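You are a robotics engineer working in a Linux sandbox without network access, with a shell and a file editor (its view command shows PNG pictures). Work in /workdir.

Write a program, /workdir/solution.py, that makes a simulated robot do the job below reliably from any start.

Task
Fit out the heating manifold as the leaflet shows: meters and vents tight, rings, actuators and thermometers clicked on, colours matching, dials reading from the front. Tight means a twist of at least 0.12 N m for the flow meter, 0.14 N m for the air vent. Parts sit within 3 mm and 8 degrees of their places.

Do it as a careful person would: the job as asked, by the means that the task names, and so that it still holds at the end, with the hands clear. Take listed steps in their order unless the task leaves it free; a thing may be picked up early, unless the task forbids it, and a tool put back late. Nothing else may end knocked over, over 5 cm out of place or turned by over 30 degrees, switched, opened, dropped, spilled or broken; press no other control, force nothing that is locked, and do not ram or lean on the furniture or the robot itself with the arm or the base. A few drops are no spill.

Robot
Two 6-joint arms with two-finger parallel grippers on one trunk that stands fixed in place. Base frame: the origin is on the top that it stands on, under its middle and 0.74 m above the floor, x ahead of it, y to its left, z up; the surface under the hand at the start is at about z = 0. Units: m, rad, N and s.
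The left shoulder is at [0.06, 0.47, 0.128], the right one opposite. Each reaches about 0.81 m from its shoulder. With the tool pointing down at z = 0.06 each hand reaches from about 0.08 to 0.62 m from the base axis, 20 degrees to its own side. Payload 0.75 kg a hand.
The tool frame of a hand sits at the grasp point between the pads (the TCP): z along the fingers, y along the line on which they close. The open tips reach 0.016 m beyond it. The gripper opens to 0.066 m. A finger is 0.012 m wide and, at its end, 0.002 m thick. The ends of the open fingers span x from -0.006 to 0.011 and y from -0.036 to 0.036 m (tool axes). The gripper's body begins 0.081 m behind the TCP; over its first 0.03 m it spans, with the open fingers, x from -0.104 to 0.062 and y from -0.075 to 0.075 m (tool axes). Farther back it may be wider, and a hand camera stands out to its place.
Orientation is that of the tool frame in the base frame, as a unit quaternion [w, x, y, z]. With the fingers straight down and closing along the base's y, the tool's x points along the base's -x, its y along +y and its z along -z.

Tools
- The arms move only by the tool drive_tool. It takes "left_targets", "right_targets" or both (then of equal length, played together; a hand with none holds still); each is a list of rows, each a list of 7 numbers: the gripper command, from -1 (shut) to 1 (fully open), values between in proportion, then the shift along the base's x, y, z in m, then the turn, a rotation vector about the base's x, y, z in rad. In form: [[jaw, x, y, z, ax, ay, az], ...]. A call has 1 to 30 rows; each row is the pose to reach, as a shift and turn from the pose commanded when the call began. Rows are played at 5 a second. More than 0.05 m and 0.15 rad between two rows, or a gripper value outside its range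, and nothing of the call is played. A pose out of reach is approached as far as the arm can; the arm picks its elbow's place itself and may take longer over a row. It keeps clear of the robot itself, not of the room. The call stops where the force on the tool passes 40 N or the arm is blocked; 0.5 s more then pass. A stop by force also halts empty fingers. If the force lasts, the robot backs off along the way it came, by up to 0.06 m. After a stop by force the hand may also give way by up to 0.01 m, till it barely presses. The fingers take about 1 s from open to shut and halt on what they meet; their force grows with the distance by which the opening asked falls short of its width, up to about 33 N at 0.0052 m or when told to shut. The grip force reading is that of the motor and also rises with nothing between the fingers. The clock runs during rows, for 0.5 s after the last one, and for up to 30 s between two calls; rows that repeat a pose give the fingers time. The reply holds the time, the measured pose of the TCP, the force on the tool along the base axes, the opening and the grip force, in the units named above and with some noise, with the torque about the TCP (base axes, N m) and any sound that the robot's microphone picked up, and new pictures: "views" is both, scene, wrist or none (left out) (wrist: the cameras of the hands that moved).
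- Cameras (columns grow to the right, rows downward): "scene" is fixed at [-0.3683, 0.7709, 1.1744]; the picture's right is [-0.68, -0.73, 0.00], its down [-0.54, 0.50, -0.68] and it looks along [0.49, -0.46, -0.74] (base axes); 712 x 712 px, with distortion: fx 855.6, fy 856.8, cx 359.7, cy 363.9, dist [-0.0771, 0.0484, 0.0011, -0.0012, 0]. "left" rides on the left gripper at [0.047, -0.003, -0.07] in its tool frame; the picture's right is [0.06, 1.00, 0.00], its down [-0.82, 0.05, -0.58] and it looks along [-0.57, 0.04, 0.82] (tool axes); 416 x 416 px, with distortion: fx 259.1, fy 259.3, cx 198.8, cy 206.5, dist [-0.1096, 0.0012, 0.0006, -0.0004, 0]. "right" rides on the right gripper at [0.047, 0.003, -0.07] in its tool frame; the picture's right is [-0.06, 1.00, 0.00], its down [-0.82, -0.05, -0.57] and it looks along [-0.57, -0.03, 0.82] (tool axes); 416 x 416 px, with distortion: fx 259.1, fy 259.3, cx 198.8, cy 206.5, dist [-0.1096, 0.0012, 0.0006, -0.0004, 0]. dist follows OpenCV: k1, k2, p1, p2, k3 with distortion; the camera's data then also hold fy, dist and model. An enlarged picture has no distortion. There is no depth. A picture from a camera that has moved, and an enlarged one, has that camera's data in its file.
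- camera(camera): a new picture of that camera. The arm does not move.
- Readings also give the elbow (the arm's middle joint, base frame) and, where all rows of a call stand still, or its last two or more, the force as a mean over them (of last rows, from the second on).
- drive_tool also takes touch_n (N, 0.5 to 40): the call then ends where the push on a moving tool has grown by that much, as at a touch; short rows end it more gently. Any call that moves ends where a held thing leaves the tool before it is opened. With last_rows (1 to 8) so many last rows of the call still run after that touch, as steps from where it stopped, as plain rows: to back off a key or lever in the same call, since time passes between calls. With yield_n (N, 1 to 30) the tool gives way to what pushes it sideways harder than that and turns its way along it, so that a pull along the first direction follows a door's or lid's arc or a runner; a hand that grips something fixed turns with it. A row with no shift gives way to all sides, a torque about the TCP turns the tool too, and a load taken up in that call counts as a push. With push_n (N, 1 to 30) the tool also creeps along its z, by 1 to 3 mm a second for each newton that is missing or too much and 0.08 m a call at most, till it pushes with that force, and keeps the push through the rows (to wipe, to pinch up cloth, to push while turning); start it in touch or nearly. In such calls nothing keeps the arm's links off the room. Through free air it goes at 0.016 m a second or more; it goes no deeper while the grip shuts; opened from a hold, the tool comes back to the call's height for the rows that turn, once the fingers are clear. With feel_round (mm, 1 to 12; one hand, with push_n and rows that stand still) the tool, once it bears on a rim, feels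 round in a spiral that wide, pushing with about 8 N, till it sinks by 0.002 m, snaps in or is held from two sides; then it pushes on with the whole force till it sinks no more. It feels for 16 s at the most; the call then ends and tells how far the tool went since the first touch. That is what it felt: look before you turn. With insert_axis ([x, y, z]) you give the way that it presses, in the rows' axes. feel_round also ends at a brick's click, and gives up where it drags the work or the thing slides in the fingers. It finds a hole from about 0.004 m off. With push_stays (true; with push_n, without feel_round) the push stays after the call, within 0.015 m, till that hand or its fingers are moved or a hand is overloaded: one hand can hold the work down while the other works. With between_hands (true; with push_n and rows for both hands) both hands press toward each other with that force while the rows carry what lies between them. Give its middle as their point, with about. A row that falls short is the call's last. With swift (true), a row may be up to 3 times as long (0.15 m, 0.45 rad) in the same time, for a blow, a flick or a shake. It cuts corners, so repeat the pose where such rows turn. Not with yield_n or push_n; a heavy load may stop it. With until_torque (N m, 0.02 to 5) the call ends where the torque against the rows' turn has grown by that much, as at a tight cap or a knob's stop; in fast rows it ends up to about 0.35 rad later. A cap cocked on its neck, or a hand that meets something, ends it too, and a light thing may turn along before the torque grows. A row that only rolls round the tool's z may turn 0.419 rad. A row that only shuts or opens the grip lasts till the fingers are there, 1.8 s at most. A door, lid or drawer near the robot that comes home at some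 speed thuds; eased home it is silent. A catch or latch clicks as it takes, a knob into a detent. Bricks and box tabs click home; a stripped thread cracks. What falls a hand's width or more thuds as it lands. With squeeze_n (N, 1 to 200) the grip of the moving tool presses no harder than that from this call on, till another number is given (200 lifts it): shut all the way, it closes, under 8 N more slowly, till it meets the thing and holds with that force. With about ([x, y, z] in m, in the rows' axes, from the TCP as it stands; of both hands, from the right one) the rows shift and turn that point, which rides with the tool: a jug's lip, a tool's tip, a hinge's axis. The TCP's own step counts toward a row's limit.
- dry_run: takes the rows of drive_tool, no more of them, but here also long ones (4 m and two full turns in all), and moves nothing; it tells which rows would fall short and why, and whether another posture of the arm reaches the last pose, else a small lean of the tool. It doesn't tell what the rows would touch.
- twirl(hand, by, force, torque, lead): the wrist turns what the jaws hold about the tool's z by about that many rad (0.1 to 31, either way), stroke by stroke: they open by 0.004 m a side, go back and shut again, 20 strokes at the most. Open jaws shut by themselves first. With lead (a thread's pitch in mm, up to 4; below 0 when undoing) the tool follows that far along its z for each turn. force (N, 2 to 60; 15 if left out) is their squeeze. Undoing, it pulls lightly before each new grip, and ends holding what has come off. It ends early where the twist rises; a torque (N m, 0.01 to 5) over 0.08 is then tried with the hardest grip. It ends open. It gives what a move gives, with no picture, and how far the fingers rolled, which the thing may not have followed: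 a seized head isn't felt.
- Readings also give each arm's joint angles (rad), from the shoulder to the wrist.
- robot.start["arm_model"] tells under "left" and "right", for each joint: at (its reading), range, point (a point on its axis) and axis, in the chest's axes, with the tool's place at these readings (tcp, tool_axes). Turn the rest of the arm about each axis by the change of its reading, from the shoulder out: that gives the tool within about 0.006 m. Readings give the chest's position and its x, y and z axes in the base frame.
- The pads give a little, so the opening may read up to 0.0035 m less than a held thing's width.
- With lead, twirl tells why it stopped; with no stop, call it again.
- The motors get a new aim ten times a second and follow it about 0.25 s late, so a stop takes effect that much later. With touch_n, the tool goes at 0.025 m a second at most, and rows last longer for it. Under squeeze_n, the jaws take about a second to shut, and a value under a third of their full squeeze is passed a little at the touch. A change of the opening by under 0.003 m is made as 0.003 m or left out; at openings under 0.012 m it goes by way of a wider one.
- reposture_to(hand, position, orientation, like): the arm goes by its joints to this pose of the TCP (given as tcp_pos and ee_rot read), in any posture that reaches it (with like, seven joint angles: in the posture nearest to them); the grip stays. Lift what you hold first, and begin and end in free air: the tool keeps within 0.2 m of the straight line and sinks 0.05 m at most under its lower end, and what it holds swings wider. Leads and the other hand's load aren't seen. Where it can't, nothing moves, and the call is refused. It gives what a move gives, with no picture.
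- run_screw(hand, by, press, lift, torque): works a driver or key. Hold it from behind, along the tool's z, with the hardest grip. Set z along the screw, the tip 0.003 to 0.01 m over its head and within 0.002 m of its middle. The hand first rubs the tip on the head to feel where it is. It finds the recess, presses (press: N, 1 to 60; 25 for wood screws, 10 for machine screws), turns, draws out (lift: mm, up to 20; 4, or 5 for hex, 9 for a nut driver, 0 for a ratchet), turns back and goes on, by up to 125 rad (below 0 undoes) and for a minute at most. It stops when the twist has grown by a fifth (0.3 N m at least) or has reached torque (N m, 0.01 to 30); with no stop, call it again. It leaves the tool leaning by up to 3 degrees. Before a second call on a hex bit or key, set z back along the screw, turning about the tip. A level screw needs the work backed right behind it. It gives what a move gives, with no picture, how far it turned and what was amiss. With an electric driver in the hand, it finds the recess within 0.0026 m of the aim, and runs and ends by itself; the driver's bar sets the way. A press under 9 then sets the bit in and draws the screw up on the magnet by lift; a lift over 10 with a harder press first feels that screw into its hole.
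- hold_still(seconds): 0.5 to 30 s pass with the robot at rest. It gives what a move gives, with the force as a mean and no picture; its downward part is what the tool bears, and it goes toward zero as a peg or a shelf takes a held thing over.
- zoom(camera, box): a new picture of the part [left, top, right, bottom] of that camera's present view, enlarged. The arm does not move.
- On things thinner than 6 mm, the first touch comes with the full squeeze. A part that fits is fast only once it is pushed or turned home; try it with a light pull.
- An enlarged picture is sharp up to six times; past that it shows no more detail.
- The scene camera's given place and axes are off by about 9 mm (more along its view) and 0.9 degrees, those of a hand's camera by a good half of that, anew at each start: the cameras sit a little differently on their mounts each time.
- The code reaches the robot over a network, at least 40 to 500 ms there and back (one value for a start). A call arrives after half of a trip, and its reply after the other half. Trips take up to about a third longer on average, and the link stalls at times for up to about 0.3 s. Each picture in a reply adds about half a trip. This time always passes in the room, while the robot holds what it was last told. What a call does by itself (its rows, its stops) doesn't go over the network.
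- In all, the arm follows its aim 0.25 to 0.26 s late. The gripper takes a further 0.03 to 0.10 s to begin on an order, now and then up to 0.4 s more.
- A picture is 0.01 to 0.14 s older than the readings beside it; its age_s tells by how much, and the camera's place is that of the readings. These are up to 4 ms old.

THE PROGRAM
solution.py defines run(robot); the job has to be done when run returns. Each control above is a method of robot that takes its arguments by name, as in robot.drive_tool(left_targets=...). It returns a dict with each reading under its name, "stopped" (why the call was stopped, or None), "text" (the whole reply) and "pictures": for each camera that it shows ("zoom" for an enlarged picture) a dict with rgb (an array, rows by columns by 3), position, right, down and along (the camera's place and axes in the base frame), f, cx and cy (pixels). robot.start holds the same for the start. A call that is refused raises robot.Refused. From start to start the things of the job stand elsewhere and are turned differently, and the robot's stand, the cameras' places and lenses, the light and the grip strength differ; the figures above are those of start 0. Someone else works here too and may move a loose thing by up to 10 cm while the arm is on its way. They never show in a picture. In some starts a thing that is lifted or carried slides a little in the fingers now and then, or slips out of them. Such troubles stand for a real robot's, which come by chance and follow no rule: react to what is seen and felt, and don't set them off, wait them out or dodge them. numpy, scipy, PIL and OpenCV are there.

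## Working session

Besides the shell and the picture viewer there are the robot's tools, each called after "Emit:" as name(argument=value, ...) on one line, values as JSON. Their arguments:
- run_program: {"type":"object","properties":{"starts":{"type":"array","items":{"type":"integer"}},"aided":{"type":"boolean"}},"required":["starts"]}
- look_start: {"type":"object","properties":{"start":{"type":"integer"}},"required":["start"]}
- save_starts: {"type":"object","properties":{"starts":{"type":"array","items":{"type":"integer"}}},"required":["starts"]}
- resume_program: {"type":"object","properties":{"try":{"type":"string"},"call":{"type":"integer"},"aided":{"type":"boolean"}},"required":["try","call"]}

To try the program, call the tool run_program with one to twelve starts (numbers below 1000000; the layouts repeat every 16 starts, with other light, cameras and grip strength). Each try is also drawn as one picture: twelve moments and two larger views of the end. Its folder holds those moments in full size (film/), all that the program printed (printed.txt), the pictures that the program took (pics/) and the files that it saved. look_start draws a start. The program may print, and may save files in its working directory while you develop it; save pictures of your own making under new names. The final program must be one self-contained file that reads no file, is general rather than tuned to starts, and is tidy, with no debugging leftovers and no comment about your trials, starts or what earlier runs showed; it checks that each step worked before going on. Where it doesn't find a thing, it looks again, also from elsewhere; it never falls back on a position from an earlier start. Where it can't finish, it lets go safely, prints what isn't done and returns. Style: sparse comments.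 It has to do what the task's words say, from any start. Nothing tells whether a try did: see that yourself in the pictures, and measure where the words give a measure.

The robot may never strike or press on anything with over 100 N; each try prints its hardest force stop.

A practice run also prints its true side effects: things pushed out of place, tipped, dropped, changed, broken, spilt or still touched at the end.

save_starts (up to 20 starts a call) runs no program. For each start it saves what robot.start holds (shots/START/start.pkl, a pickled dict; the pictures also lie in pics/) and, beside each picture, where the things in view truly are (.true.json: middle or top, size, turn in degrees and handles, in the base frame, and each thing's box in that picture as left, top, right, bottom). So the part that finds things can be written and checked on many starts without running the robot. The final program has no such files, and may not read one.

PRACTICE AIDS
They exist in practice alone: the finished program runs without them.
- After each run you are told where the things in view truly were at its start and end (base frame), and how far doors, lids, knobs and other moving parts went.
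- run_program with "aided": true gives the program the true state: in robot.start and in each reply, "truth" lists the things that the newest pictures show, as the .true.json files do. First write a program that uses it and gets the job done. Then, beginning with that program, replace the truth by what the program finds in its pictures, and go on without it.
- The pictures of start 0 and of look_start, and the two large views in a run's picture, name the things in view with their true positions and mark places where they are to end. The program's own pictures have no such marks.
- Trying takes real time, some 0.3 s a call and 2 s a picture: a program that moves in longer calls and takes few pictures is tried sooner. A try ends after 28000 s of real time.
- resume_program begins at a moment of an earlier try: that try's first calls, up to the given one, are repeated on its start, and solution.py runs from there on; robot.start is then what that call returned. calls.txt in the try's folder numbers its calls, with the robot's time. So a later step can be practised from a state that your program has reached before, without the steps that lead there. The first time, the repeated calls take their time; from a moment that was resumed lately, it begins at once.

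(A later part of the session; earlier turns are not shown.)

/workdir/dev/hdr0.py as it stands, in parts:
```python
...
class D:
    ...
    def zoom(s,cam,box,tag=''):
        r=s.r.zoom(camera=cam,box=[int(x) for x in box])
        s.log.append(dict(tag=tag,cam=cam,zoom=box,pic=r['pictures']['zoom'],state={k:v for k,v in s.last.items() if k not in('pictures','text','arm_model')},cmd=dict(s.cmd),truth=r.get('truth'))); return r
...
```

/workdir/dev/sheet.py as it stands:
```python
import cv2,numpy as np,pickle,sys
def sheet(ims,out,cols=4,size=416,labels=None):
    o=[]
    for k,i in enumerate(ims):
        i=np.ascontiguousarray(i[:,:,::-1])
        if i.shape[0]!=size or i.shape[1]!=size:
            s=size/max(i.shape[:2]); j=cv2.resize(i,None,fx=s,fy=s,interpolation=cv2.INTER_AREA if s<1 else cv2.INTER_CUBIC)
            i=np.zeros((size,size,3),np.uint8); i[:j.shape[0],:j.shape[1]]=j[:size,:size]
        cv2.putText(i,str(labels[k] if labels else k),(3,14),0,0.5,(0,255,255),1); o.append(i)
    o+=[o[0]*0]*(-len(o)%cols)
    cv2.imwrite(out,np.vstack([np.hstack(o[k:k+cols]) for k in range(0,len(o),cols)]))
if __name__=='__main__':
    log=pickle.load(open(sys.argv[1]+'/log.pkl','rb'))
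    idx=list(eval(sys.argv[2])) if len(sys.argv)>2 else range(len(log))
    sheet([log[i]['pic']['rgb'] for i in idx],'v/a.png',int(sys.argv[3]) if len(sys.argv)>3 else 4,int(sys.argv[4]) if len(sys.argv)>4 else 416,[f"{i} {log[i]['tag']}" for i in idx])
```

View /workdir/v/b.png

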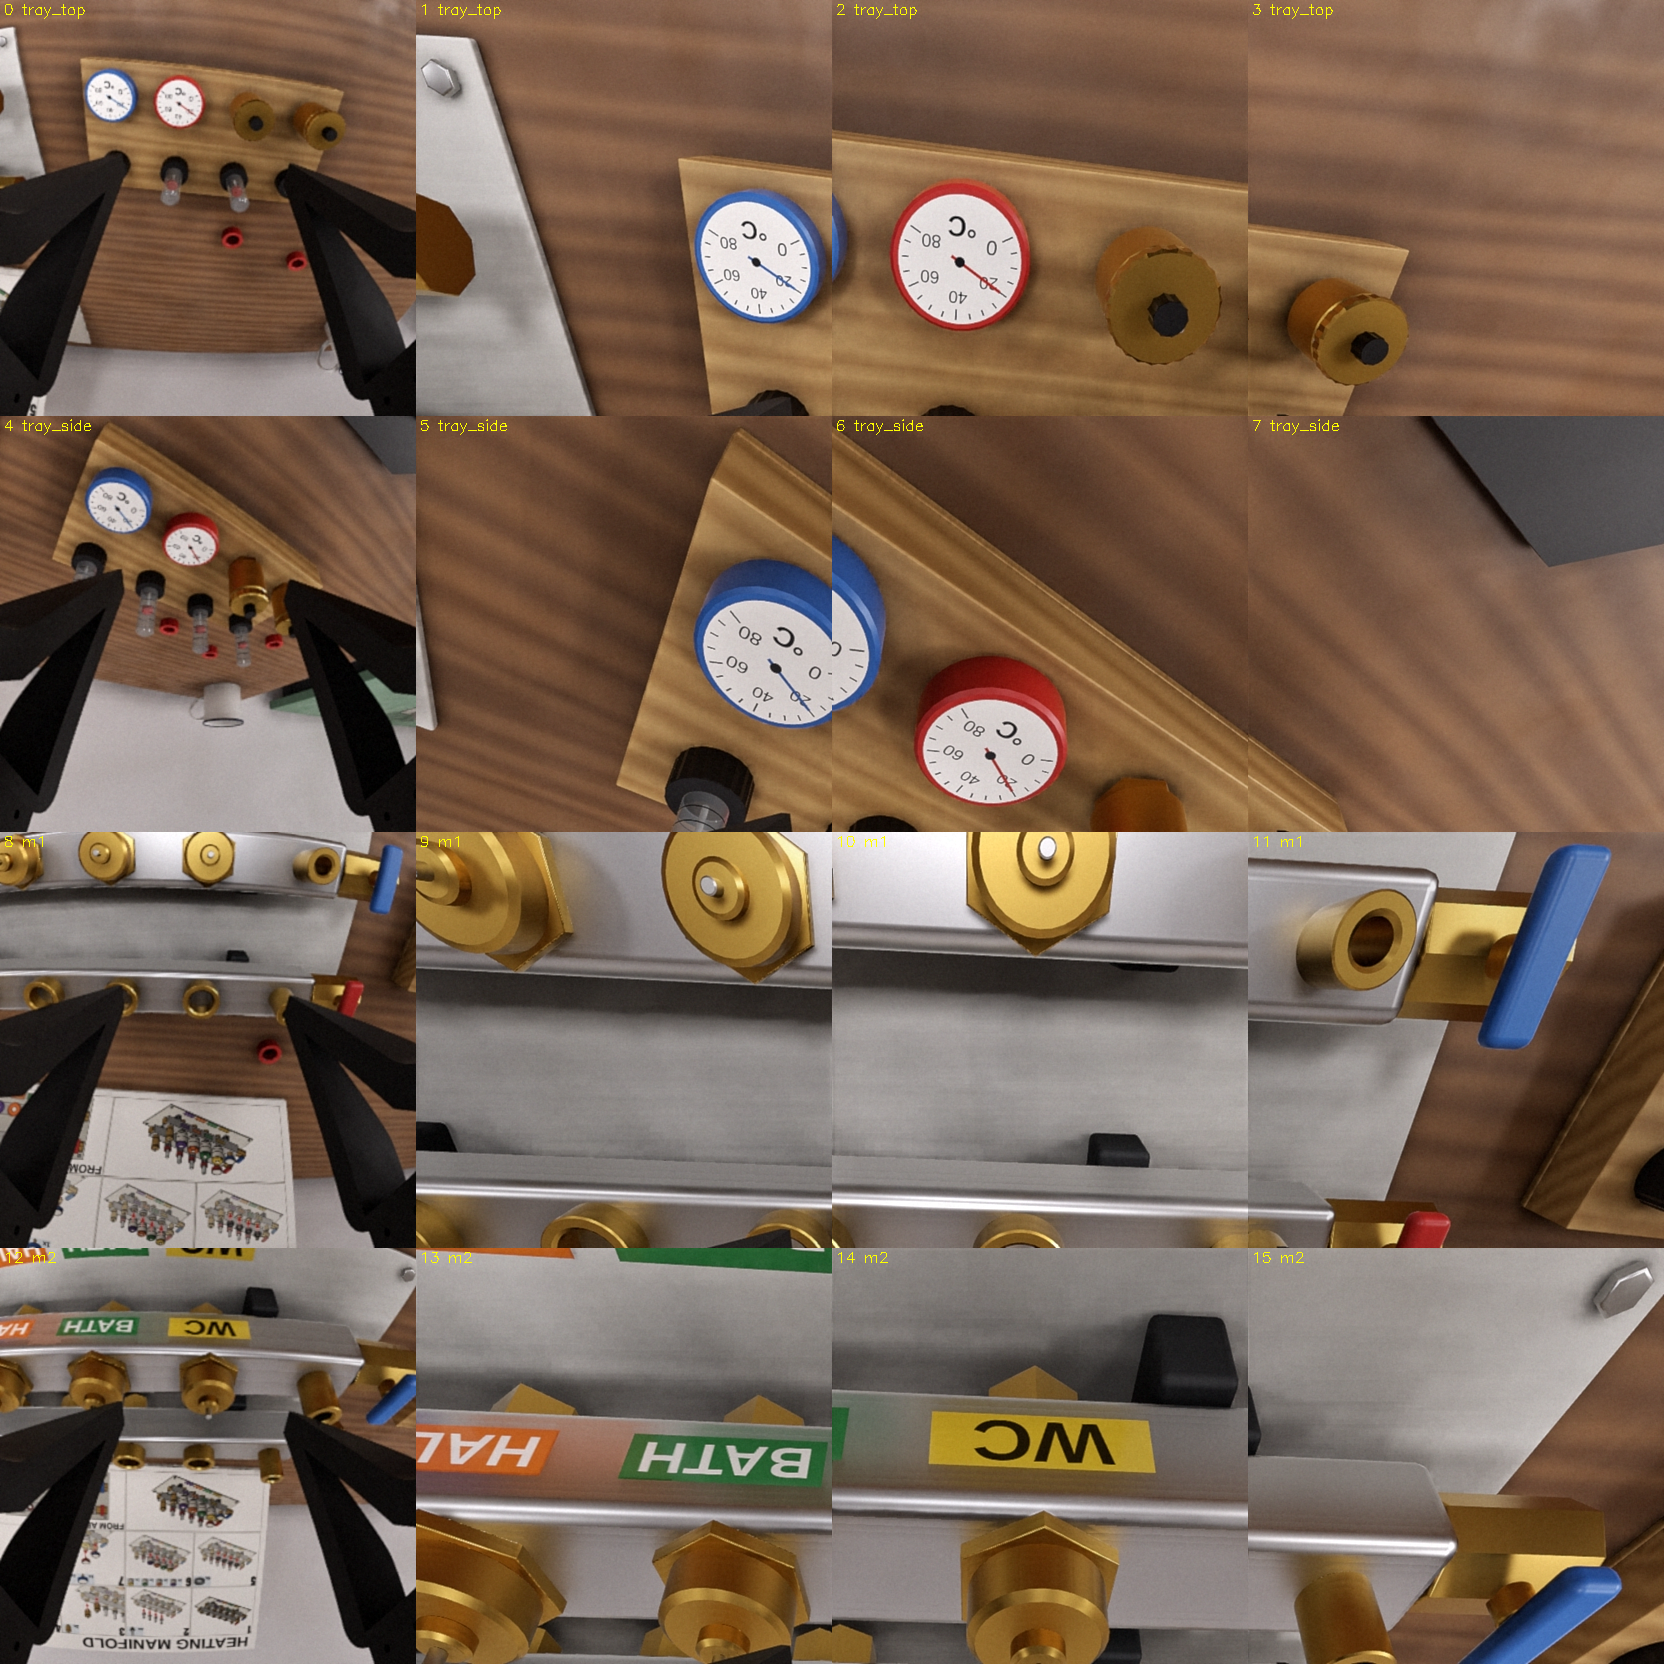

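View /workdir/v/a.png

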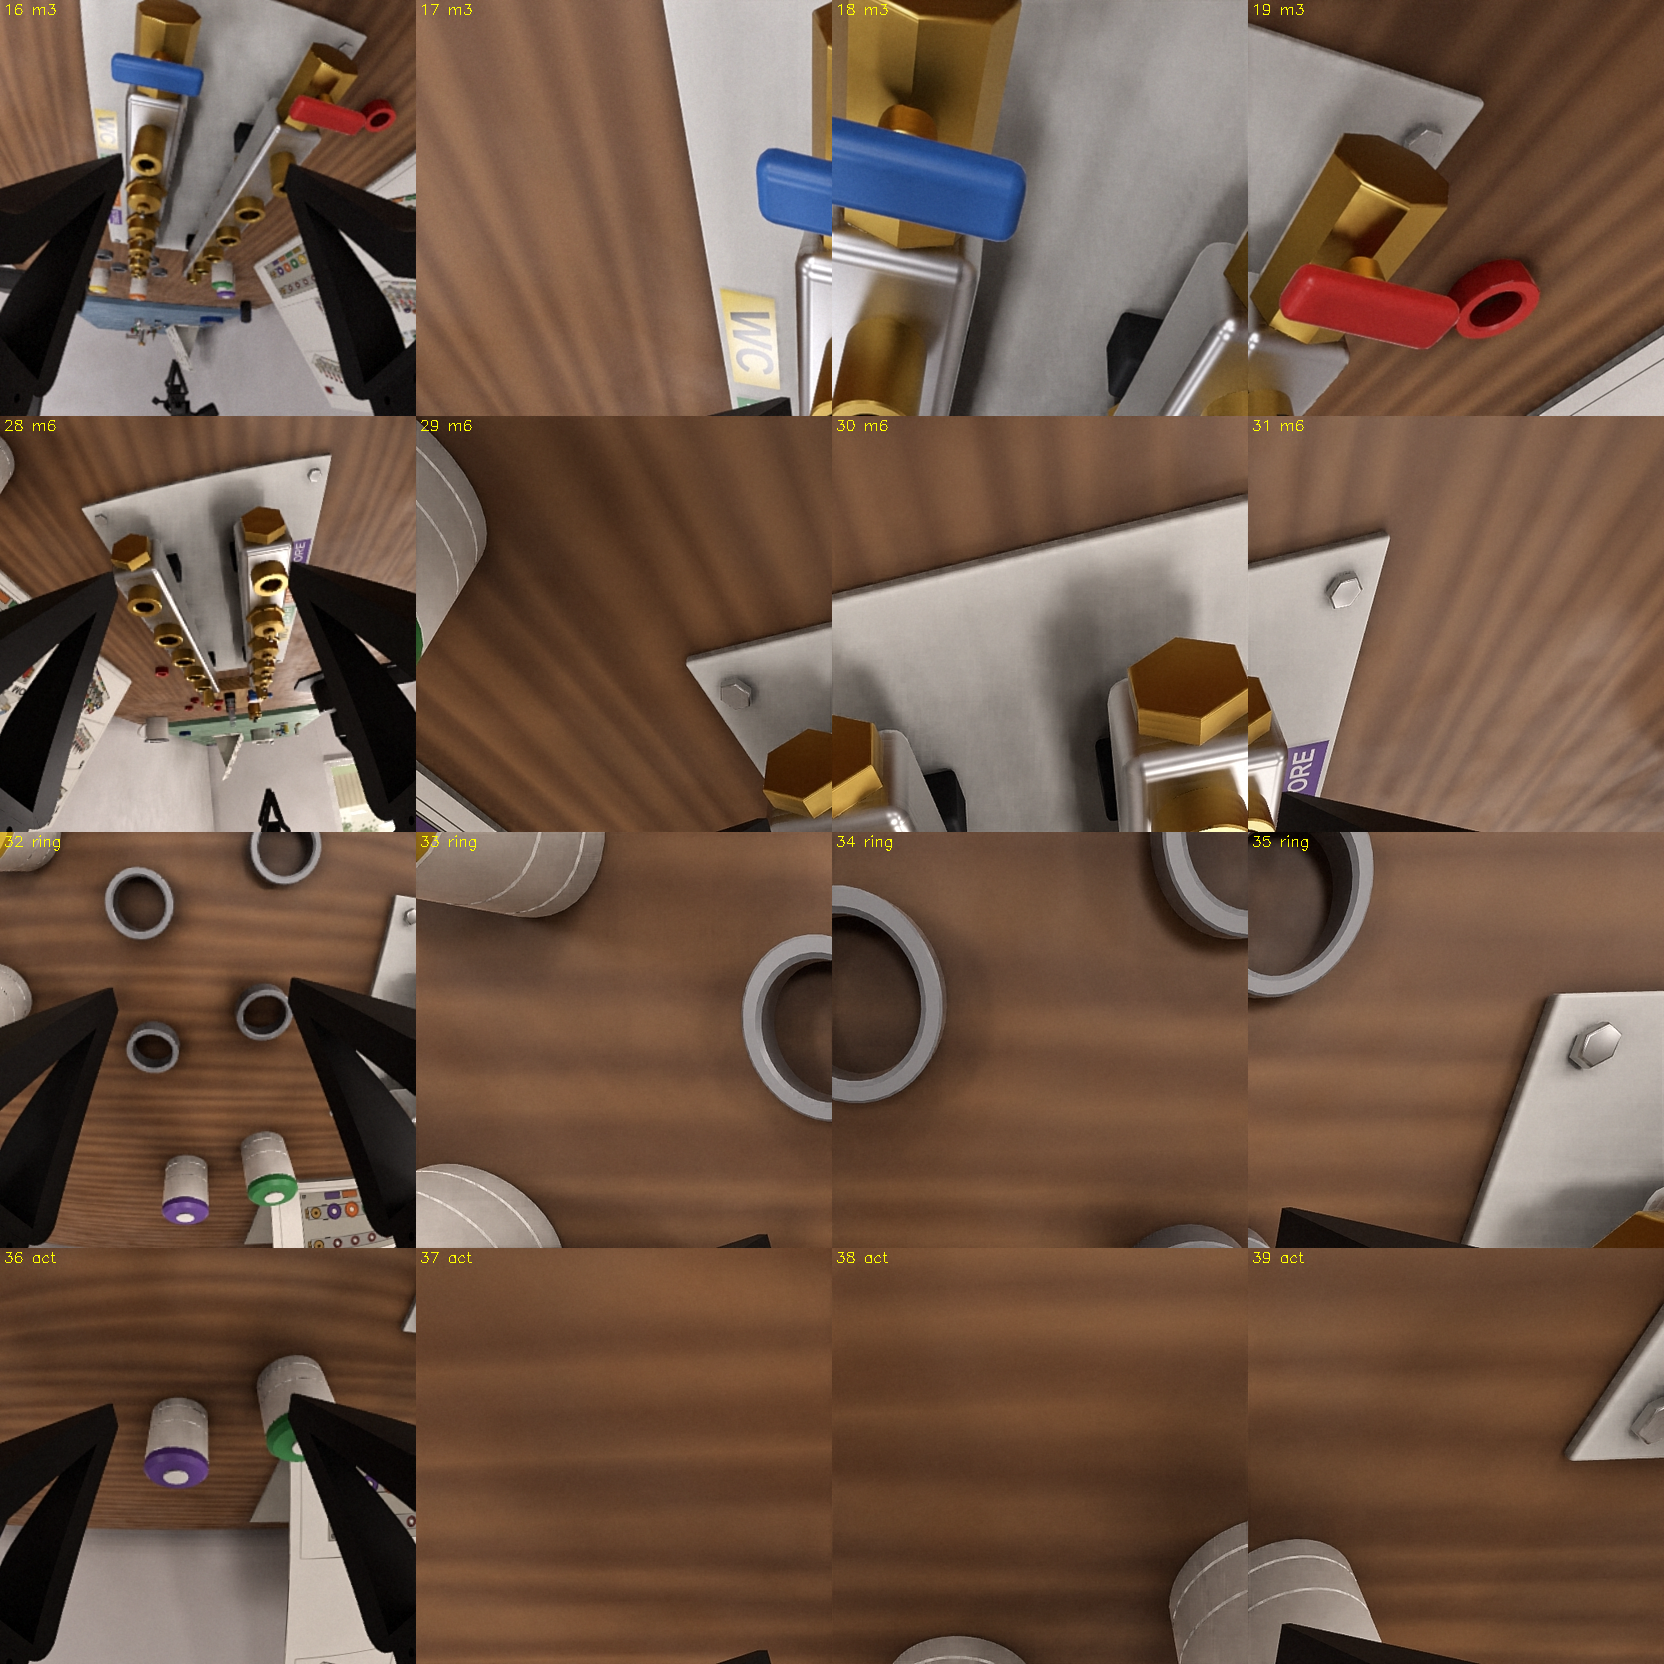

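```bash
cd /workdir; cat > dev/cam0.py <<'E'
import numpy as np, cv2, json, pickle
from scipy.spatial.transform import Rotation as Rot
from scipy.optimize import least_squares
class Cam:
    def __init__(s,p):
        s.p=np.array(p['position'],float)
        R=np.array([p['right'],p['down'],p['along']],float).T
        u,_,v=np.linalg.svd(R); s.R=u@v
        s.f=np.array([p['f'],p.get('fy',p['f'])],float); s.c=np.array([p['cx'],p['cy']],float)
        s.d=np.array(p.get('dist',[0]*5),float); s.rgb=p.get('rgb')
    def pix(s,Pc):
        x=Pc[...,0]/Pc[...,2]; y=Pc[...,1]/Pc[...,2]; r=x*x+y*y; k1,k2,p1,p2,k3=s.d
        g=1+r*(k1+r*(k2+r*k3))
        return np.stack([x*g+2*p1*x*y+p2*(r+2*x*x),y*g+p1*(r+2*y*y)+2*p2*x*y],-1)*s.f+s.c
    def proj(s,P): return s.pix((np.asarray(P,float)-s.p)@s.R)
    def ray(s,uv):
        uv=np.asarray(uv,float); t=(uv-s.c)/s.f; x=t.copy()
        for i in range(15):
            x=x+t-(s.pix(np.concatenate([x,np.ones(x.shape[:-1]+(1,))],-1))-s.c)/s.f
        return np.concatenate([x,np.ones(x.shape[:-1]+(1,))],-1)@s.R.T
    def hit(s,uv,z):
        d=s.ray(uv); return s.p+d*((z-s.p[2])/d[...,2])[...,None]
def loadpic(base):
    p=json.load(open(base+'.json')); p['rgb']=cv2.imread(base+'.png')[:,:,::-1].copy(); return p
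E
cat > dev/t1.py <<'E'
import sys; sys.path.insert(0,'dev')
from cam0 import *
log=pickle.load(open('runs/004_start13/log.pkl','rb'))
m1=Cam(loadpic('runs/002_start13/pics/008_zoom')); m2=Cam(loadpic('runs/002_start13/pics/009_zoom'))
print(m1.f,m2.f)
H={i:Cam(log[i]['pic']) for i in (8,12,16,28)}
obs={'twF':[(m1,(230,284)),(H[8],(322,33)),(H[16],(146,164)),(H[12],(328,166))],
'twB':[(m1,(409,129)),(H[12],(270,231))],
's1':[(m1,(547,235)),(H[8],(202,168)),(H[12],(198,215)),(H[16],(251,214))],
's2':[(m1,(679,313)),(H[12],(128,214)),(H[16],(229,239))],
'p1':[(m1,(364,362)),(H[8],(210,23)),(H[12],(208,169))],
'p2':[(m1,(501,446)),(H[8],(97,22))],
's4':[(m2,(350,174)),(H[28],(168,224))],
'vB':[(m2,(500,261)),(H[28],(144,191))],
'vF':[(m2,(330,447)),(H[28],(271,167))],
'cBR':[(m2,(659,383)),(H[28],(82,92))],
}
for k,o in obs.items():
    A=np.zeros((3,3));b=np.zeros(3)
    for c,uv in o:
        d=c.ray(uv); d/=np.linalg.norm(d); M=np.eye(3)-np.outer(d,d); A+=M; b+=M@c.p
    P=np.linalg.solve(A,b); print(k,np.round(P*1000,1),[np.round(c.proj(P)-uv,1) for c,uv in o])
sc=Cam(loadpic('shots/13/pics/000_scene'))
for uv in ((197,366),(386,491),(449,415)): print(sc.hit(uv,0.003)*1000)
tr=Cam(loadpic('runs/002_start13/pics/010_zoom'))
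for uv in ((215,303),(366,341),(108,424),(264,470)): print(tr.hit(uv,0.012)*1000)
print(m1.hit((541,101),0.012)*1000)
E
ls runs/002_start13/pics | tail -8; python3 dev/t1.py
```

```text
007_zoom.json
007_zoom.png
008_zoom.json
008_zoom.png
009_zoom.json
009_zoom.png
010_zoom.json
010_zoom.png
[3800.4 3800.4] [3805. 3805.]
twF [269.6 203.2  76.7] [array([ 14.4, -16.7]), array([ 2. , -4.8]), array([-6. , -5.4]), array([-2.6, -3.2])]
twB [339.4 195.7  86.2] [array([-0., -0.]), array([-0., -0.])]
s1 [353.4 147.5  66.1] [array([  9.1, -20.3]), array([-2. , -1.9]), array([ 2.3, -3.8]), array([-4.6, -1. ])]
s2 [353.2  93.2  65.7] [array([  8.9, -18.8]), array([ 1.3, -5.3]), array([-4.2,  0.1])]
p1 [269.6 147.   79.1] [array([ 13.9, -15.8]), array([ 0.3, -8.7]), array([ 2.5, -7.8])]
p2 [270.9  94.3  71.3] [array([12. , -4.2]), array([ 4.1, -6.8])]
s4 [356.4 -13.2  56.3] [array([  6.2, -10.6]), array([ 3.4, -2.6])]
vB [354.7 -69.7  59.3] [array([ 5.6, -9.6]), array([ 3.9, -2.9])]
vF [269.8 -67.6  55.7] [array([-0.2, -6.9]), array([ 1.6, -2.6])]
cBR [ 402.9 -103.7  -27.1] [array([  3.9, -10.2]), array([ 3.1, -2.9])]
[206.54638681 270.79279846   3.        ]
[ 210.03663289 -115.59179636    3.        ]
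[ 379.22058365 -113.0560636     3.        ]
[ 275.79190408 -188.606266     12.        ]
[ 303.24105956 -258.58535092   12.        ]
[ 189.34980314 -184.63775906   12.        ]
[ 214.77521278 -256.06369732   12.        ]
[427.26290083 220.65013057  12.        ]
```

```bash
cd /workdir; cat > dev/t2.py <<'E'
import sys; sys.path.insert(0,'dev')
from cam0 import *
log=pickle.load(open('runs/004_start13/log.pkl','rb'))
d='runs/002_start13/pics/'
import glob
Z={round(Cam(loadpic(f[:-5])).f[0],1):Cam(loadpic(f[:-5])) for f in glob.glob(d+'*zoom.json')}
m1,m2,tr,ac=Z[3800.4],Z[3805.0],Z[3746.4],Z[2196.1]
H={i:Cam(log[i]['pic']) for i in (8,12,16,28,32,0,4)}
grp={id(c):0 for c in (m1,m2,tr,ac)}; grp.update({id(c):k+1 for k,c in enumerate(H.values())})
obs={'twF':[(m1,(230,284)),(H[8],(322,33)),(H[16],(146,164)),(H[12],(328,166))],
'twB':[(m1,(409,129)),(H[12],(270,231))],
's1':[(m1,(547,235)),(H[8],(202,168)),(H[12],(198,215)),(H[16],(251,214))],
's2':[(m1,(679,313)),(H[12],(128,214)),(H[16],(229,239))],
'p1':[(m1,(364,362)),(H[8],(210,23)),(H[12],(208,169))],
'p2':[(m1,(501,446)),(H[8],(97,22))],
's3':[(m2,(206,88)),(H[8],(42,165)),(H[28],(185,245))],
's4':[(m2,(350,174)),(H[28],(168,224))],
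'vB':[(m2,(500,261)),(H[28],(144,191))],
'vF':[(m2,(330,447)),(H[28],(271,167))],
'cBR':[(m2,(659,383)),(H[28],(82,92)),(ac,(203,104))],
'cFR':[(H[28],(331,39)),(H[32],(396,64)),(ac,(12,326))],
'hblue':[(m1,(125,237)),(H[16],(157,76)),(H[8],(387,46)),(tr,(633,615))],
'boltFL':[(m1,(35,431)),(H[12],(408,26)),(H[0],(6,41))],
'thB':[(tr,(403,523)),(H[0],(111,97)),(H[4],(118,92))],
'thR':[(tr,(304,451)),(H[0],(179,103)),(H[4],(190,131))],
'vent1':[(tr,(189,308)),(H[0],(256,124)),(H[4],(250,198))],
'm2':[(tr,(420,277)),(H[0],(170,198)),(H[4],(145,215))],
'm3':[(tr,(322,210)),(H[0],(239,204)),(H[4],(199,233))],
'col':[(m1,(541,101)),(H[16],(380,119)),(H[8],(270,222))],
'col2':[(tr,(519,204)),(H[0],(232,240)),(H[4],(169,213))],
'col3':[(tr,(425,62)),(H[0],(297,263)),(H[4],(210,238))],
'col4':[(tr,(173,109))],
'r1':[(ac,(215,297)),(H[32],(265,183))],'r2':[(ac,(366,341)),(H[32],(153,221))],'r3':[(ac,(108,423)),(H[32],(285,17))],'r4':[(ac,(264,469)),(H[32],(139,71))],
'g':[(ac,(346,52)),(H[32],(272,360))],'pu':[(ac,(503,82)),(H[32],(185,385))],'o':[(ac,(525,482))],'y':[(ac,(338,580))],
}
known={'col':(440,226,12),'col2':(431,483,12),'col3':(468,572,12),'col4':(388,631,12),'r1':(288,-188,12),'r2':(313,-260,12),'r3':(197,-185,12),'r4':(223,-258,12),'g':(431,-171,52),'pu':(464,-245,52),'o':(271,-360,52),'y':(179,-318,52),'m2':(333,417,82),'m3':(337,470,82)}
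names=[k for k in obs if k not in known]
def tri(o):
    A=np.zeros((3,3));b=np.zeros(3)
    for c,uv in o:
        d=c.ray(uv); d/=np.linalg.norm(d); M=np.eye(3)-np.outer(d,d); A+=M; b+=M@c.p
    return np.linalg.solve(A,b)
def pj(c,x,P):
    e=x[grp[id(c)]*6:][:6]
    return c.pix((P-c.p-e[:3])@(Rot.from_rotvec(e[3:]).as_matrix()@c.R))
def res(x):
    r=[x[:48].reshape(8,6)/[.01,.01,.01,.06,.06,.06]]
    pts=dict(zip(names,x[48:].reshape(-1,3)))
    for k,o in obs.items():
        P=np.array(known[k])/1000 if k in known else pts[k]
        for c,uv in o: r.append((pj(c,x,P)-uv)/1.5)
    r.append([(pts['cBR'][2]-pts['cFR'][2])/.0005,(pts['twF'][2]-pts['twB'][2])/.0005]+[(pts['s1'][2]-pts[k][2])/.0005 for k in('s2','s3','s4')])
    return np.concatenate([np.ravel(a) for a in r])
x=np.concatenate([np.zeros(48)]+[tri(obs[k]) for k in names])
s=least_squares(res,x,loss='soft_l1'); x=s.x
print(np.round(x[:48].reshape(8,6)*[1e3,1e3,1e3,57.3,57.3,57.3],1)); print('rms',np.sqrt(np.mean(s.fun[48:]**2))*1.5)
for k,P in zip(names,x[48:].reshape(-1,3)): print(k,np.round(P*1000,1))
def hit(c,uv,z):
    e=x[grp[id(c)]*6:][:6]; d=Rot.from_rotvec(e[3:]).as_matrix()@c.ray(uv); p=c.p+e[:3]
    return np.round((p+d*(z/1000-p[2])/d[2])*1000,1)
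for n,c,uv,z in [('FL',m1,(-2,424),3),('BL',H[16],(366,35),3),('wc',m1,(263,555),3),('wc',m1,(224,589),3),('wc',m1,(330,657),3),('wc',m1,(367,620),3),('bath',m1,(389,637),3),('st',m2,(59,513),3),('st',m2,(14,552),3),('st',m2,(127,628),3),('st',m2,(170,589),3),
 ('tray',tr,(29,345),30),('tray',tr,(402,625),30),('tray',tr,(642,452),30),('trayb',tr,(417,676),0),('trayb',tr,(653,500),0)]: print(n,hit(c,uv,z))
pickle.dump(x[:48].reshape(8,6),open('dev/ba0.pkl','wb'))
E
python3 dev/t2.py
```

```text
[[  1.4  -6.1  12.1   0.2  -0.   -0.1]
 [  0.6  -0.6  10.3   0.3   1.3  -0.8]
 [  0.2  -0.9   4.9   1.3   1.4   0.4]
 [ -5.    3.9   3.7   0.1  -0.8   0.1]
 [  2.8  -4.7   6.8   1.2   1.4   1.2]
 [  3.1 -14.1   8.2   2.5   3.3   2.1]
 [ -1.4  -0.8   8.4  -0.5   0.8  -0.6]
 [ -3.3  -1.7   5.6   0.    1.1  -0.6]]
rms 0.7331192777550245
twF [269.6 205.3  81.5]
twB [354.7 204.9  81.5]
s1 [355.3 147.9  68.2]
s2 [355.5  93.3  68.1]
p1 [270.  147.6  84.7]
p2 [270.5  93.   84. ]
s3 [355.   38.   68.4]
s4 [355.2 -17.3  68.3]
vB [353.7 -73.9  71.3]
vF [269.4 -73.2  70.1]
cBR [ 388.2 -114.8    5.4]
cFR [ 215.3 -113.6    5.4]
hblue [269.5 252.3  72.1]
boltFL [226.8 265.    5.5]
thB [269.9 368.6  41.5]
thR [272.6 420.8  42.6]
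vent1 [276.8 473.7  76.8]
FL [222.7 278.7   3. ]
BL [389.  274.4   3. ]
wc [236.1 171.5   3. ]
wc [218.4 172.    3. ]
wc [219.2 127.    3. ]
wc [237.2 127.5   3. ]
bath [236.4 117.5   3. ]
st [237.5   4.    3. ]
st [218.3   5.9   3. ]
st [218.1 -37.9   3. ]
st [236.7 -39.6   3. ]
tray [255.4 552.   30. ]
tray [242.6 343.6  30. ]
tray [352.  336.8  30. ]
trayb [244.6 346.4   0. ]
trayb [355.9 340.9   0. ]
```

```bash
cd /workdir; mkdir -p src; cat > src/a_geom.py <<'E'
import numpy as np
import cv2
from scipy import ndimage
from scipy.spatial.transform import Rotation

MM = 0.001
EX, EY, EZ = np.eye(3)
DOWN = np.diag([-1.0, 1.0, -1.0])


# ---------------------------------------------------------------- geometry

def rot(v):
    return Rotation.from_rotvec(v).as_matrix()


def rotvec(R):
    return Rotation.from_matrix(R).as_rotvec()


def norm(v):
    return float(np.linalg.norm(v))


def unit(v):
    return np.asarray(v, float) / max(norm(v), 1e-12)


def wrap(a):
    return (a + np.pi) % (2 * np.pi) - np.pi


def swing(a, b):
    """The smallest rotation vector that turns direction a into b."""
    axis = np.cross(a, b)
    return unit(axis) * np.arctan2(norm(axis), np.dot(a, b))


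class Pose:
    def __init__(self, p=(0, 0, 0), R=None):
        self.p = np.array(p, float)
        self.R = np.eye(3) if R is None else np.array(R, float)

    def __mul__(self, other):
        return Pose(self(other.p), self.R @ other.R)

    def __call__(self, points):
        return np.asarray(points, float) @ self.R.T + self.p

    def inv(self):
        return Pose(-self.p @ self.R, self.R.T)

    def moved(self, shift, turn=(0, 0, 0)):
        return Pose(self.p + shift, rot(turn) @ self.R)

    def minus(self, other):
        return np.r_[self.p - other.p, rotvec(self.R @ other.R.T)]

    @property
    def axis(self):
        return self.R[:, 2]

    @property
    def yaw(self):
        return float(np.arctan2(self.R[1, 0], self.R[0, 0]))


class View:
    """A picture with its lens and the pose of its camera."""

    def __init__(self, picture):
        u, _, v = np.linalg.svd(np.array([picture[k] for k in ("right", "down", "along")], float).T)
        self.given = self.pose = Pose(picture["position"], u @ v)
        self.f = np.array([picture["f"], picture.get("fy", picture["f"])], float)
        self.c = np.array([picture["cx"], picture["cy"]], float)
        self.dist = np.array(picture.get("dist", [0] * 5), float)
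        self.rgb = np.asarray(picture["rgb"])
        self.image = self.rgb.astype(np.float32)
        self.size = np.array(self.rgb.shape[1::-1])
        self.blocked = np.zeros(self.rgb.shape[:2], bool)

    def pixel(self, local):
        depth = np.maximum(local[..., 2], 1e-4)
        x, y = local[..., 0] / depth, local[..., 1] / depth
        r = np.minimum(x * x + y * y, 2.5)
        k1, k2, p1, p2, k3 = self.dist
        g = 1 + r * (k1 + r * (k2 + r * k3))
        return np.stack([x * g + 2 * p1 * x * y + p2 * (r + 2 * x * x),
                         y * g + p1 * (r + 2 * y * y) + 2 * p2 * x * y], -1) * self.f + self.c

    def project(self, points):
        return self.pixel((np.asarray(points, float) - self.pose.p) @ self.pose.R)

    def rays(self, uv):
        uv = np.asarray(uv, float)
        local = np.concatenate([(uv - self.c) / self.f, np.ones(uv.shape[:-1] + (1,))], -1)
        for _ in range(12 if self.dist.any() else 0):
            local[..., :2] += 1.15 * (uv - self.pixel(local)) / self.f
        return local @ self.pose.R.T / np.linalg.norm(local, axis=-1, keepdims=True)

    def on_level(self, uv, z):
        d = self.rays(uv)
        return self.pose.p + d * ((z - self.pose.p[2]) / np.minimum(d[..., 2], -1e-3))[..., None]

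    def inside(self, uv, margin=0):
        return np.all((uv >= margin) & (uv <= self.size - 1 - margin), -1)

    def free(self, uv, margin=2):
        ij = np.clip(np.round(uv).astype(int), 0, self.size - 1)
        return self.inside(uv, margin) & ~self.blocked[ij[..., 1], ij[..., 0]]

    def sample(self, uv, image=None):
        image = self.image if image is None else image
        flat = uv.reshape(-1, 2)
        at = [flat[:, 1], flat[:, 0]]
        planes = [ndimage.map_coordinates(image[..., k], at, order=1, mode="nearest")
                  for k in range(image.shape[2])]
        return np.stack(planes, -1).reshape(uv.shape[:-1] + (-1,))


# ---------------------------------------------------------------- solids

class Lathe:
    """A turned solid; its profile is a chain of (radius, height) in mm."""

    def __init__(self, stuff, profile, at=(0, 0)):
        self.stuff = STUFF.index(stuff)
        self.profile = np.array(profile, float) * MM
        self.at = np.array([at[0], at[1], 0]) * MM
        low, high = self.profile[:, 1].min(), self.profile[:, 1].max()
        self.middle = self.at + EZ * (low + high) / 2
        self.radius = np.hypot(self.profile[:, 0].max(), (high - low) / 2)

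    def cast(self, eye, d):
        o = eye - self.at
        best = np.full(len(d), np.inf)
        dd, od, oo = d[:, 0] ** 2 + d[:, 1] ** 2, d[:, :2] @ o[:2], o[:2] @ o[:2]
        for (r0, z0), (r1, z1) in zip(self.profile, self.profile[1:]):
            if abs(z1 - z0) < 1e-9:
                t = (z0 - o[2]) / d[:, 2]
                rr = oo + t * (2 * od + t * dd)
                best = np.where((t > 0) & (t < best) & ((rr - r0 * r0) * (rr - r1 * r1) <= 0), t, best)
                continue
            k = (r1 - r0) / (z1 - z0)
            r = r0 + k * (o[2] - z0)
            a, b = dd - (k * d[:, 2]) ** 2, od - r * k * d[:, 2]
            root = np.sqrt(b * b - a * (oo - r * r))
            for t in ((-b - root) / a, (-b + root) / a):
                z = o[2] + t * d[:, 2]
                best = np.where((t > 0) & (t < best) & ((z - z0) * (z - z1) <= 0), t, best)
        return best

    def curves(self, eye, spacing):
        for r, z in self.profile:
            if r > 0:
                a = np.linspace(0, 2 * np.pi, int(2 * np.pi * r / spacing) + 6, endpoint=False)
                c, s = np.cos(a), np.sin(a)
                yield self.at + np.c_[r * c, r * s, z + 0 * a], np.c_[-s, c, 0 * a]
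        o = eye - self.at
        for (r0, z0), (r1, z1) in zip(self.profile, self.profile[1:]):
            if abs(z1 - z0) > 1.5 * spacing:
                cos = (r0 + (r1 - r0) / (z1 - z0) * (o[2] - z0)) / max(np.hypot(o[0], o[1]), 1e-9)
                if abs(cos) < 1:
                    for a in np.arctan2(o[1], o[0]) + np.array([-1, 1]) * np.arccos(cos):
                        out = np.array([np.cos(a), np.sin(a), 0])
                        yield segment(self.at + r0 * out + z0 * EZ, self.at + r1 * out + z1 * EZ, spacing)


class Prism:
    """A convex outline (mm, anticlockwise) drawn out between two heights."""

    def __init__(self, stuff, outline, low, high, frame=None, edges=True):
        self.stuff = STUFF.index(stuff)
        self.edges = edges
        frame = np.eye(3) if frame is None else frame
        outline = np.array(outline, float) * MM
        self.rims = [np.c_[outline, np.full(len(outline), z * MM)] @ frame.T for z in (low, high)]
        along = np.roll(outline, -1, 0) - outline
        self.normals = np.r_[np.c_[along[:, 1], -along[:, 0], np.zeros(len(along))], [-EZ, EZ]] @ frame.T
        self.offsets = np.sum(self.normals * np.r_[self.rims[0], self.rims[0][:1], self.rims[1][:1]], 1)
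        self.middle = np.mean(self.rims, (0, 1))
        self.radius = np.linalg.norm(np.array(self.rims) - self.middle, axis=-1).max()

    def cast(self, eye, d):
        rate = d @ self.normals.T
        t = (self.offsets - self.normals @ eye) / rate
        enter, leave = np.where(rate < 0, t, -np.inf).max(1), np.where(rate > 0, t, np.inf).min(1)
        return np.where((enter <= leave) & (enter > 0), enter, np.inf)

    def curves(self, eye, spacing):
        if self.edges:
            low, high = self.rims
            thick = norm(high[0] - low[0]) > 0.5 * MM
            for k in range(len(low)):
                yield segment(high[k - 1], high[k], spacing)
                if thick:
                    yield segment(low[k - 1], low[k], spacing)
                    yield segment(low[k], high[k], spacing)


def segment(a, b, spacing):
    n = int(norm(b - a) / spacing + 0.37) + 1
    return a + np.outer((np.arange(n) + 0.5) / n, b - a), np.tile(unit(b - a), (n, 1))


def box(stuff, x0, x1, y0, y1, z0, z1, edges=True):
    return Prism(stuff, [(x0, y0), (x1, y0), (x1, y1), (x0, y1)], z0, z1, edges=edges)


def polygon(radius, sides, at=(0, 0), phase=0.0):
    a = phase + 2 * np.pi * np.arange(sides) / sides
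    return np.c_[np.cos(a), np.sin(a)] * radius + at


def cast(bodies, eye, rays):
    """Distance to the first surface along each ray, its stuff and its body (-1: the table)."""
    with np.errstate(all="ignore"):
        depth = np.where(rays[:, 2] < 0, -eye[2] / rays[:, 2], 9.0)
        stuff = np.full(len(rays), STUFF.index("wood"))
        owner = np.full(len(rays), -1)
        for index, (solids, pose) in enumerate(bodies):
            o, d = pose.inv()(eye), rays @ pose.R
            for solid in solids:
                to = solid.middle - o
                near = np.flatnonzero((d @ to) ** 2 >= to @ to - solid.radius ** 2)
                if len(near):
                    t = solid.cast(o, d[near])
                    first = t < depth[near]
                    near = near[first]
                    depth[near], stuff[near], owner[near] = t[first], solid.stuff, index
    return depth, stuff, owner
E
cat > dev/engine0.py <<'E'
exec(open('/workdir/src/a_geom.py').read())
import pickle, json, glob
from scipy.optimize import least_squares
# name: mean rgb
COL={'wood':(120,82,55),'plate':(165,163,158),'steel':(150,145,145),'brass':(165,120,35),'black':(22,20,20),'red':(170,25,30),'blue':(40,95,185),
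'yellow':(205,175,30),'green':(35,130,60),'orange':(220,105,30),'purple':(90,45,145),'white':(190,185,178),'grey':(120,120,125),'tray':(165,120,60),'glass':(120,105,100),'dial':(215,210,210)}
STUFF=list(COL)
def feat(rgb):
    l=np.log(np.asarray(rgb,np.float32)+10)
    return np.stack([l.mean(-1),l[...,0]-l[...,1],l[...,1]-l[...,2]],-1)
MU=feat(np.array(list(COL.values())))
SIG=np.array([np.diag(np.array([0.25 if k not in('brass','steel','glass') else 0.6,0.07,0.1 if k!='brass' else 0.2])**2) for k in COL])
def loadpic(base):
    p=json.load(open(base+'.json')); p['rgb']=cv2.imread(base+'.png')[:,:,::-1].copy(); return p
def raw_points(solids,eye,spacing):
    c=[c for s in solids for c in s.curves(eye,spacing)]
    return np.concatenate([a for a,b in c]),np.concatenate([b for a,b in c])
def outline(view,bodies,k,spacing,gap=1.6):
    solids,pose=bodies[k]; eye=view.pose.p
    L,T=raw_points(solids,pose.inv()(eye),spacing)
    P=pose(L); uv=view.project(P); t=view.project(pose(L+1e-5*T))-uv
    n=np.c_[t[:,1],-t[:,0]]/np.maximum(np.linalg.norm(t,axis=1),1e-12)[:,None]
    i=np.flatnonzero(view.free(uv,3)&((P-eye)@view.pose.axis>0.02)&(np.linalg.norm(t,axis=1)>1e-9))
    def look(i,w):
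        d,s,o=cast(bodies,eye,view.rays(np.r_[uv[i]-w*n[i],uv[i]+w*n[i]])); return d.reshape(2,-1),s.reshape(2,-1),o.reshape(2,-1)
    d,s,o=look(i,0.08)
    dist=np.linalg.norm(P[i]-eye,axis=1)
    ok=(s[0]!=s[1])&(np.abs(d.min(0)-dist)<0.004)
    i,s=i[ok],s[:,ok]
    _,s2,_=look(i,gap)
    ok=(s==s2).all(0); i,s=i[ok],s[:,ok]
    w=np.linalg.solve(SIG[s[0]]+SIG[s[1]],(MU[s[1]]-MU[s[0]])[...,None])[...,0]
    d2=np.sum(w*(MU[s[1]]-MU[s[0]]),1); ok=d2>4
    return i[ok],L[i[ok]],uv[i[ok]],n[i[ok]],(w/d2[:,None])[ok],s[:,ok]
def measure(view,uv,n,w,W):
    st=0.5; K=int((W+2)/st); s=np.arange(-K,K+1)*st
    rgb=view.sample(uv[:,None]+s[None,:,None]*n[:,None])
    g=np.einsum('nsk,nk->ns',feat(rgb),w)
    g=ndimage.gaussian_filter1d(g,1.0,axis=1)
    step=(g[:,6:-2]-g[:,2:-6]); sc=np.minimum(step,1.0)+0.05*step-0.25*(s[4:-4]/W)**2
    j=sc.argmax(1); r=np.arange(len(j)); q=step[r,j]; j=j+4
    win=rgb[r[:,None],j[:,None]+np.arange(-4,5)]
    a,b=win[:,:2].mean(1),win[:,-2:].mean(1); e=b-a
    m=np.clip(np.einsum('nsk,nk->ns',win-a[:,None],e)/np.maximum((e*e).sum(1),1)[:,None],0,1)
    off=s[j]+(0.5-m[:,1:-1].mean(1))*3.5
    return off,q
def draw(view,pts,scale=2,cols=None):
    im=cv2.resize(view.rgb,None,fx=scale,fy=scale,interpolation=cv2.INTER_CUBIC)
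    for k,p in enumerate(pts):
        c=(0,255,0) if cols is None else cols[k]
        cv2.circle(im,tuple(np.round(((p+0.5)*scale-0.5)*16).astype(int).tolist()),12,c,-1,cv2.LINE_AA,4)
    return im
E
cat > dev/fitman.py <<'E'
import sys; sys.path.insert(0,'/workdir/dev')
exec(open('/workdir/dev/engine0.py').read())
from sheet import sheet
P0=dict(row=42.5,pitch=55,twy=139.5,vy=-139,px0=-96,px1=76,py0=-180,py1=211,pz=4,lx0=-94,lx1=-76,lw=22.5,bz=58,sr=11.5,sz=68,vr=11.5,vz=70,tr=8.5,tz=82,hexr=17,hexz=62,vbr=13.5,vbz=73,
 hy=187,hz=72,hl=22,hw=6,ey0=-160,ey1=161,bw=15,bz0=28,capr=15,capl=8,ballr=15,bally=203)
SIDE=np.array([[1,0,0],[0,0,-1],[0,1,0.]]).T
SIDE=np.array([[1,0,0],[0,0,1],[0,-1,0.]]).T  # local x=X, local y=Z, local z=-Y
def manifold(q):
    g=type('o',(),q); S=[box('plate',g.px0,g.px1,g.py0,g.py1,0,g.pz)]
    ys=[1.5*g.pitch,.5*g.pitch,-.5*g.pitch,-1.5*g.pitch]
    for y,c in zip(ys,('yellow','green','orange','purple')):
        S.append(box(c,g.lx0,g.lx1,y-g.lw,y+g.lw,g.pz,g.pz+0.2))
        S.append(Lathe('brass',[(g.sr,g.bz),(g.sr,g.sz-1),(g.sr-1,g.sz),(0,g.sz)],(g.row,y)))
        S.append(Prism('brass',polygon(g.hexr,6,(-g.row,y)),g.bz,g.hexz))
        S.append(Lathe('brass',[(g.vbr,g.hexz),(g.vbr,g.vbz-1.5),(g.vbr-1.5,g.vbz),(0,g.vbz)],(-g.row,y)))
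    zc=(g.bz+g.bz0)/2
    for x,c in((-g.row,'blue'),(g.row,'red')):
        S.append(box('steel',x-g.bw,x+g.bw,g.ey0,g.ey1,g.bz0,g.bz,False))
        S.append(Lathe('brass',[(g.vr,g.bz),(g.vr,g.vz-1),(g.vr-1,g.vz),(0,g.vz)],(x,g.vy)))
        S.append(Lathe('brass',[(g.tr,g.bz),(g.tr,g.tz-.8),(g.tr-.8,g.tz),(0,g.tz)],(x,g.twy)))
        S.append(box(c,x-g.hl,x+g.hl,g.hy-g.hw,g.hy+g.hw,g.hz-4,g.hz-1))
        S.append(Prism('brass',polygon(g.capr,6,(x,zc)),-g.ey0,-g.ey0+g.capl,SIDE))
        S.append(Prism('brass',polygon(g.ballr,8,(x,zc)),-g.bally,-g.ey1,SIDE))
    return S
def load():
    log=pickle.load(open('runs/004_start13/log.pkl','rb')); ba=pickle.load(open('dev/ba0.pkl','rb'))
    Z={round(loadpic(f[:-5])['f'],1):loadpic(f[:-5]) for f in glob.glob('runs/002_start13/pics/*zoom.json')}
    V=[]
    for f in(3800.4,3805.0): V.append((View(Z[f]),0,ba[0]))
    for gi,i in enumerate((8,12,16,28,20,24)):
        for j in range(4):
            v=View(log[i+j]['pic']); v.blocked=ndimage.binary_dilation(ndimage.binary_opening(v.rgb.max(2)<50,iterations=4),iterations=3); V.append((v,gi+1,ba[min(gi+1,4)]))
    for v,g,e in V: v.pose=v.given.moved(e[:3],e[3:])
    return V
if __name__=='__main__':
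    V=load(); M=Pose([.3126,.0654,0]); S=manifold(P0)
    ims=[]
    for k in (0,1,2,6,10,14):
        v=V[k][0]; sp=3*np.linalg.norm(v.pose.p-M.p)/v.f[0]
        i,L,uv,n,w,s=outline(v,[(S,M)],0,sp); ims.append(draw(v,uv,1 if k<2 else 2))
    sheet(ims,'v/a.png',3,600)
E
python3 dev/fitman.py
```

```text
(no output)
```

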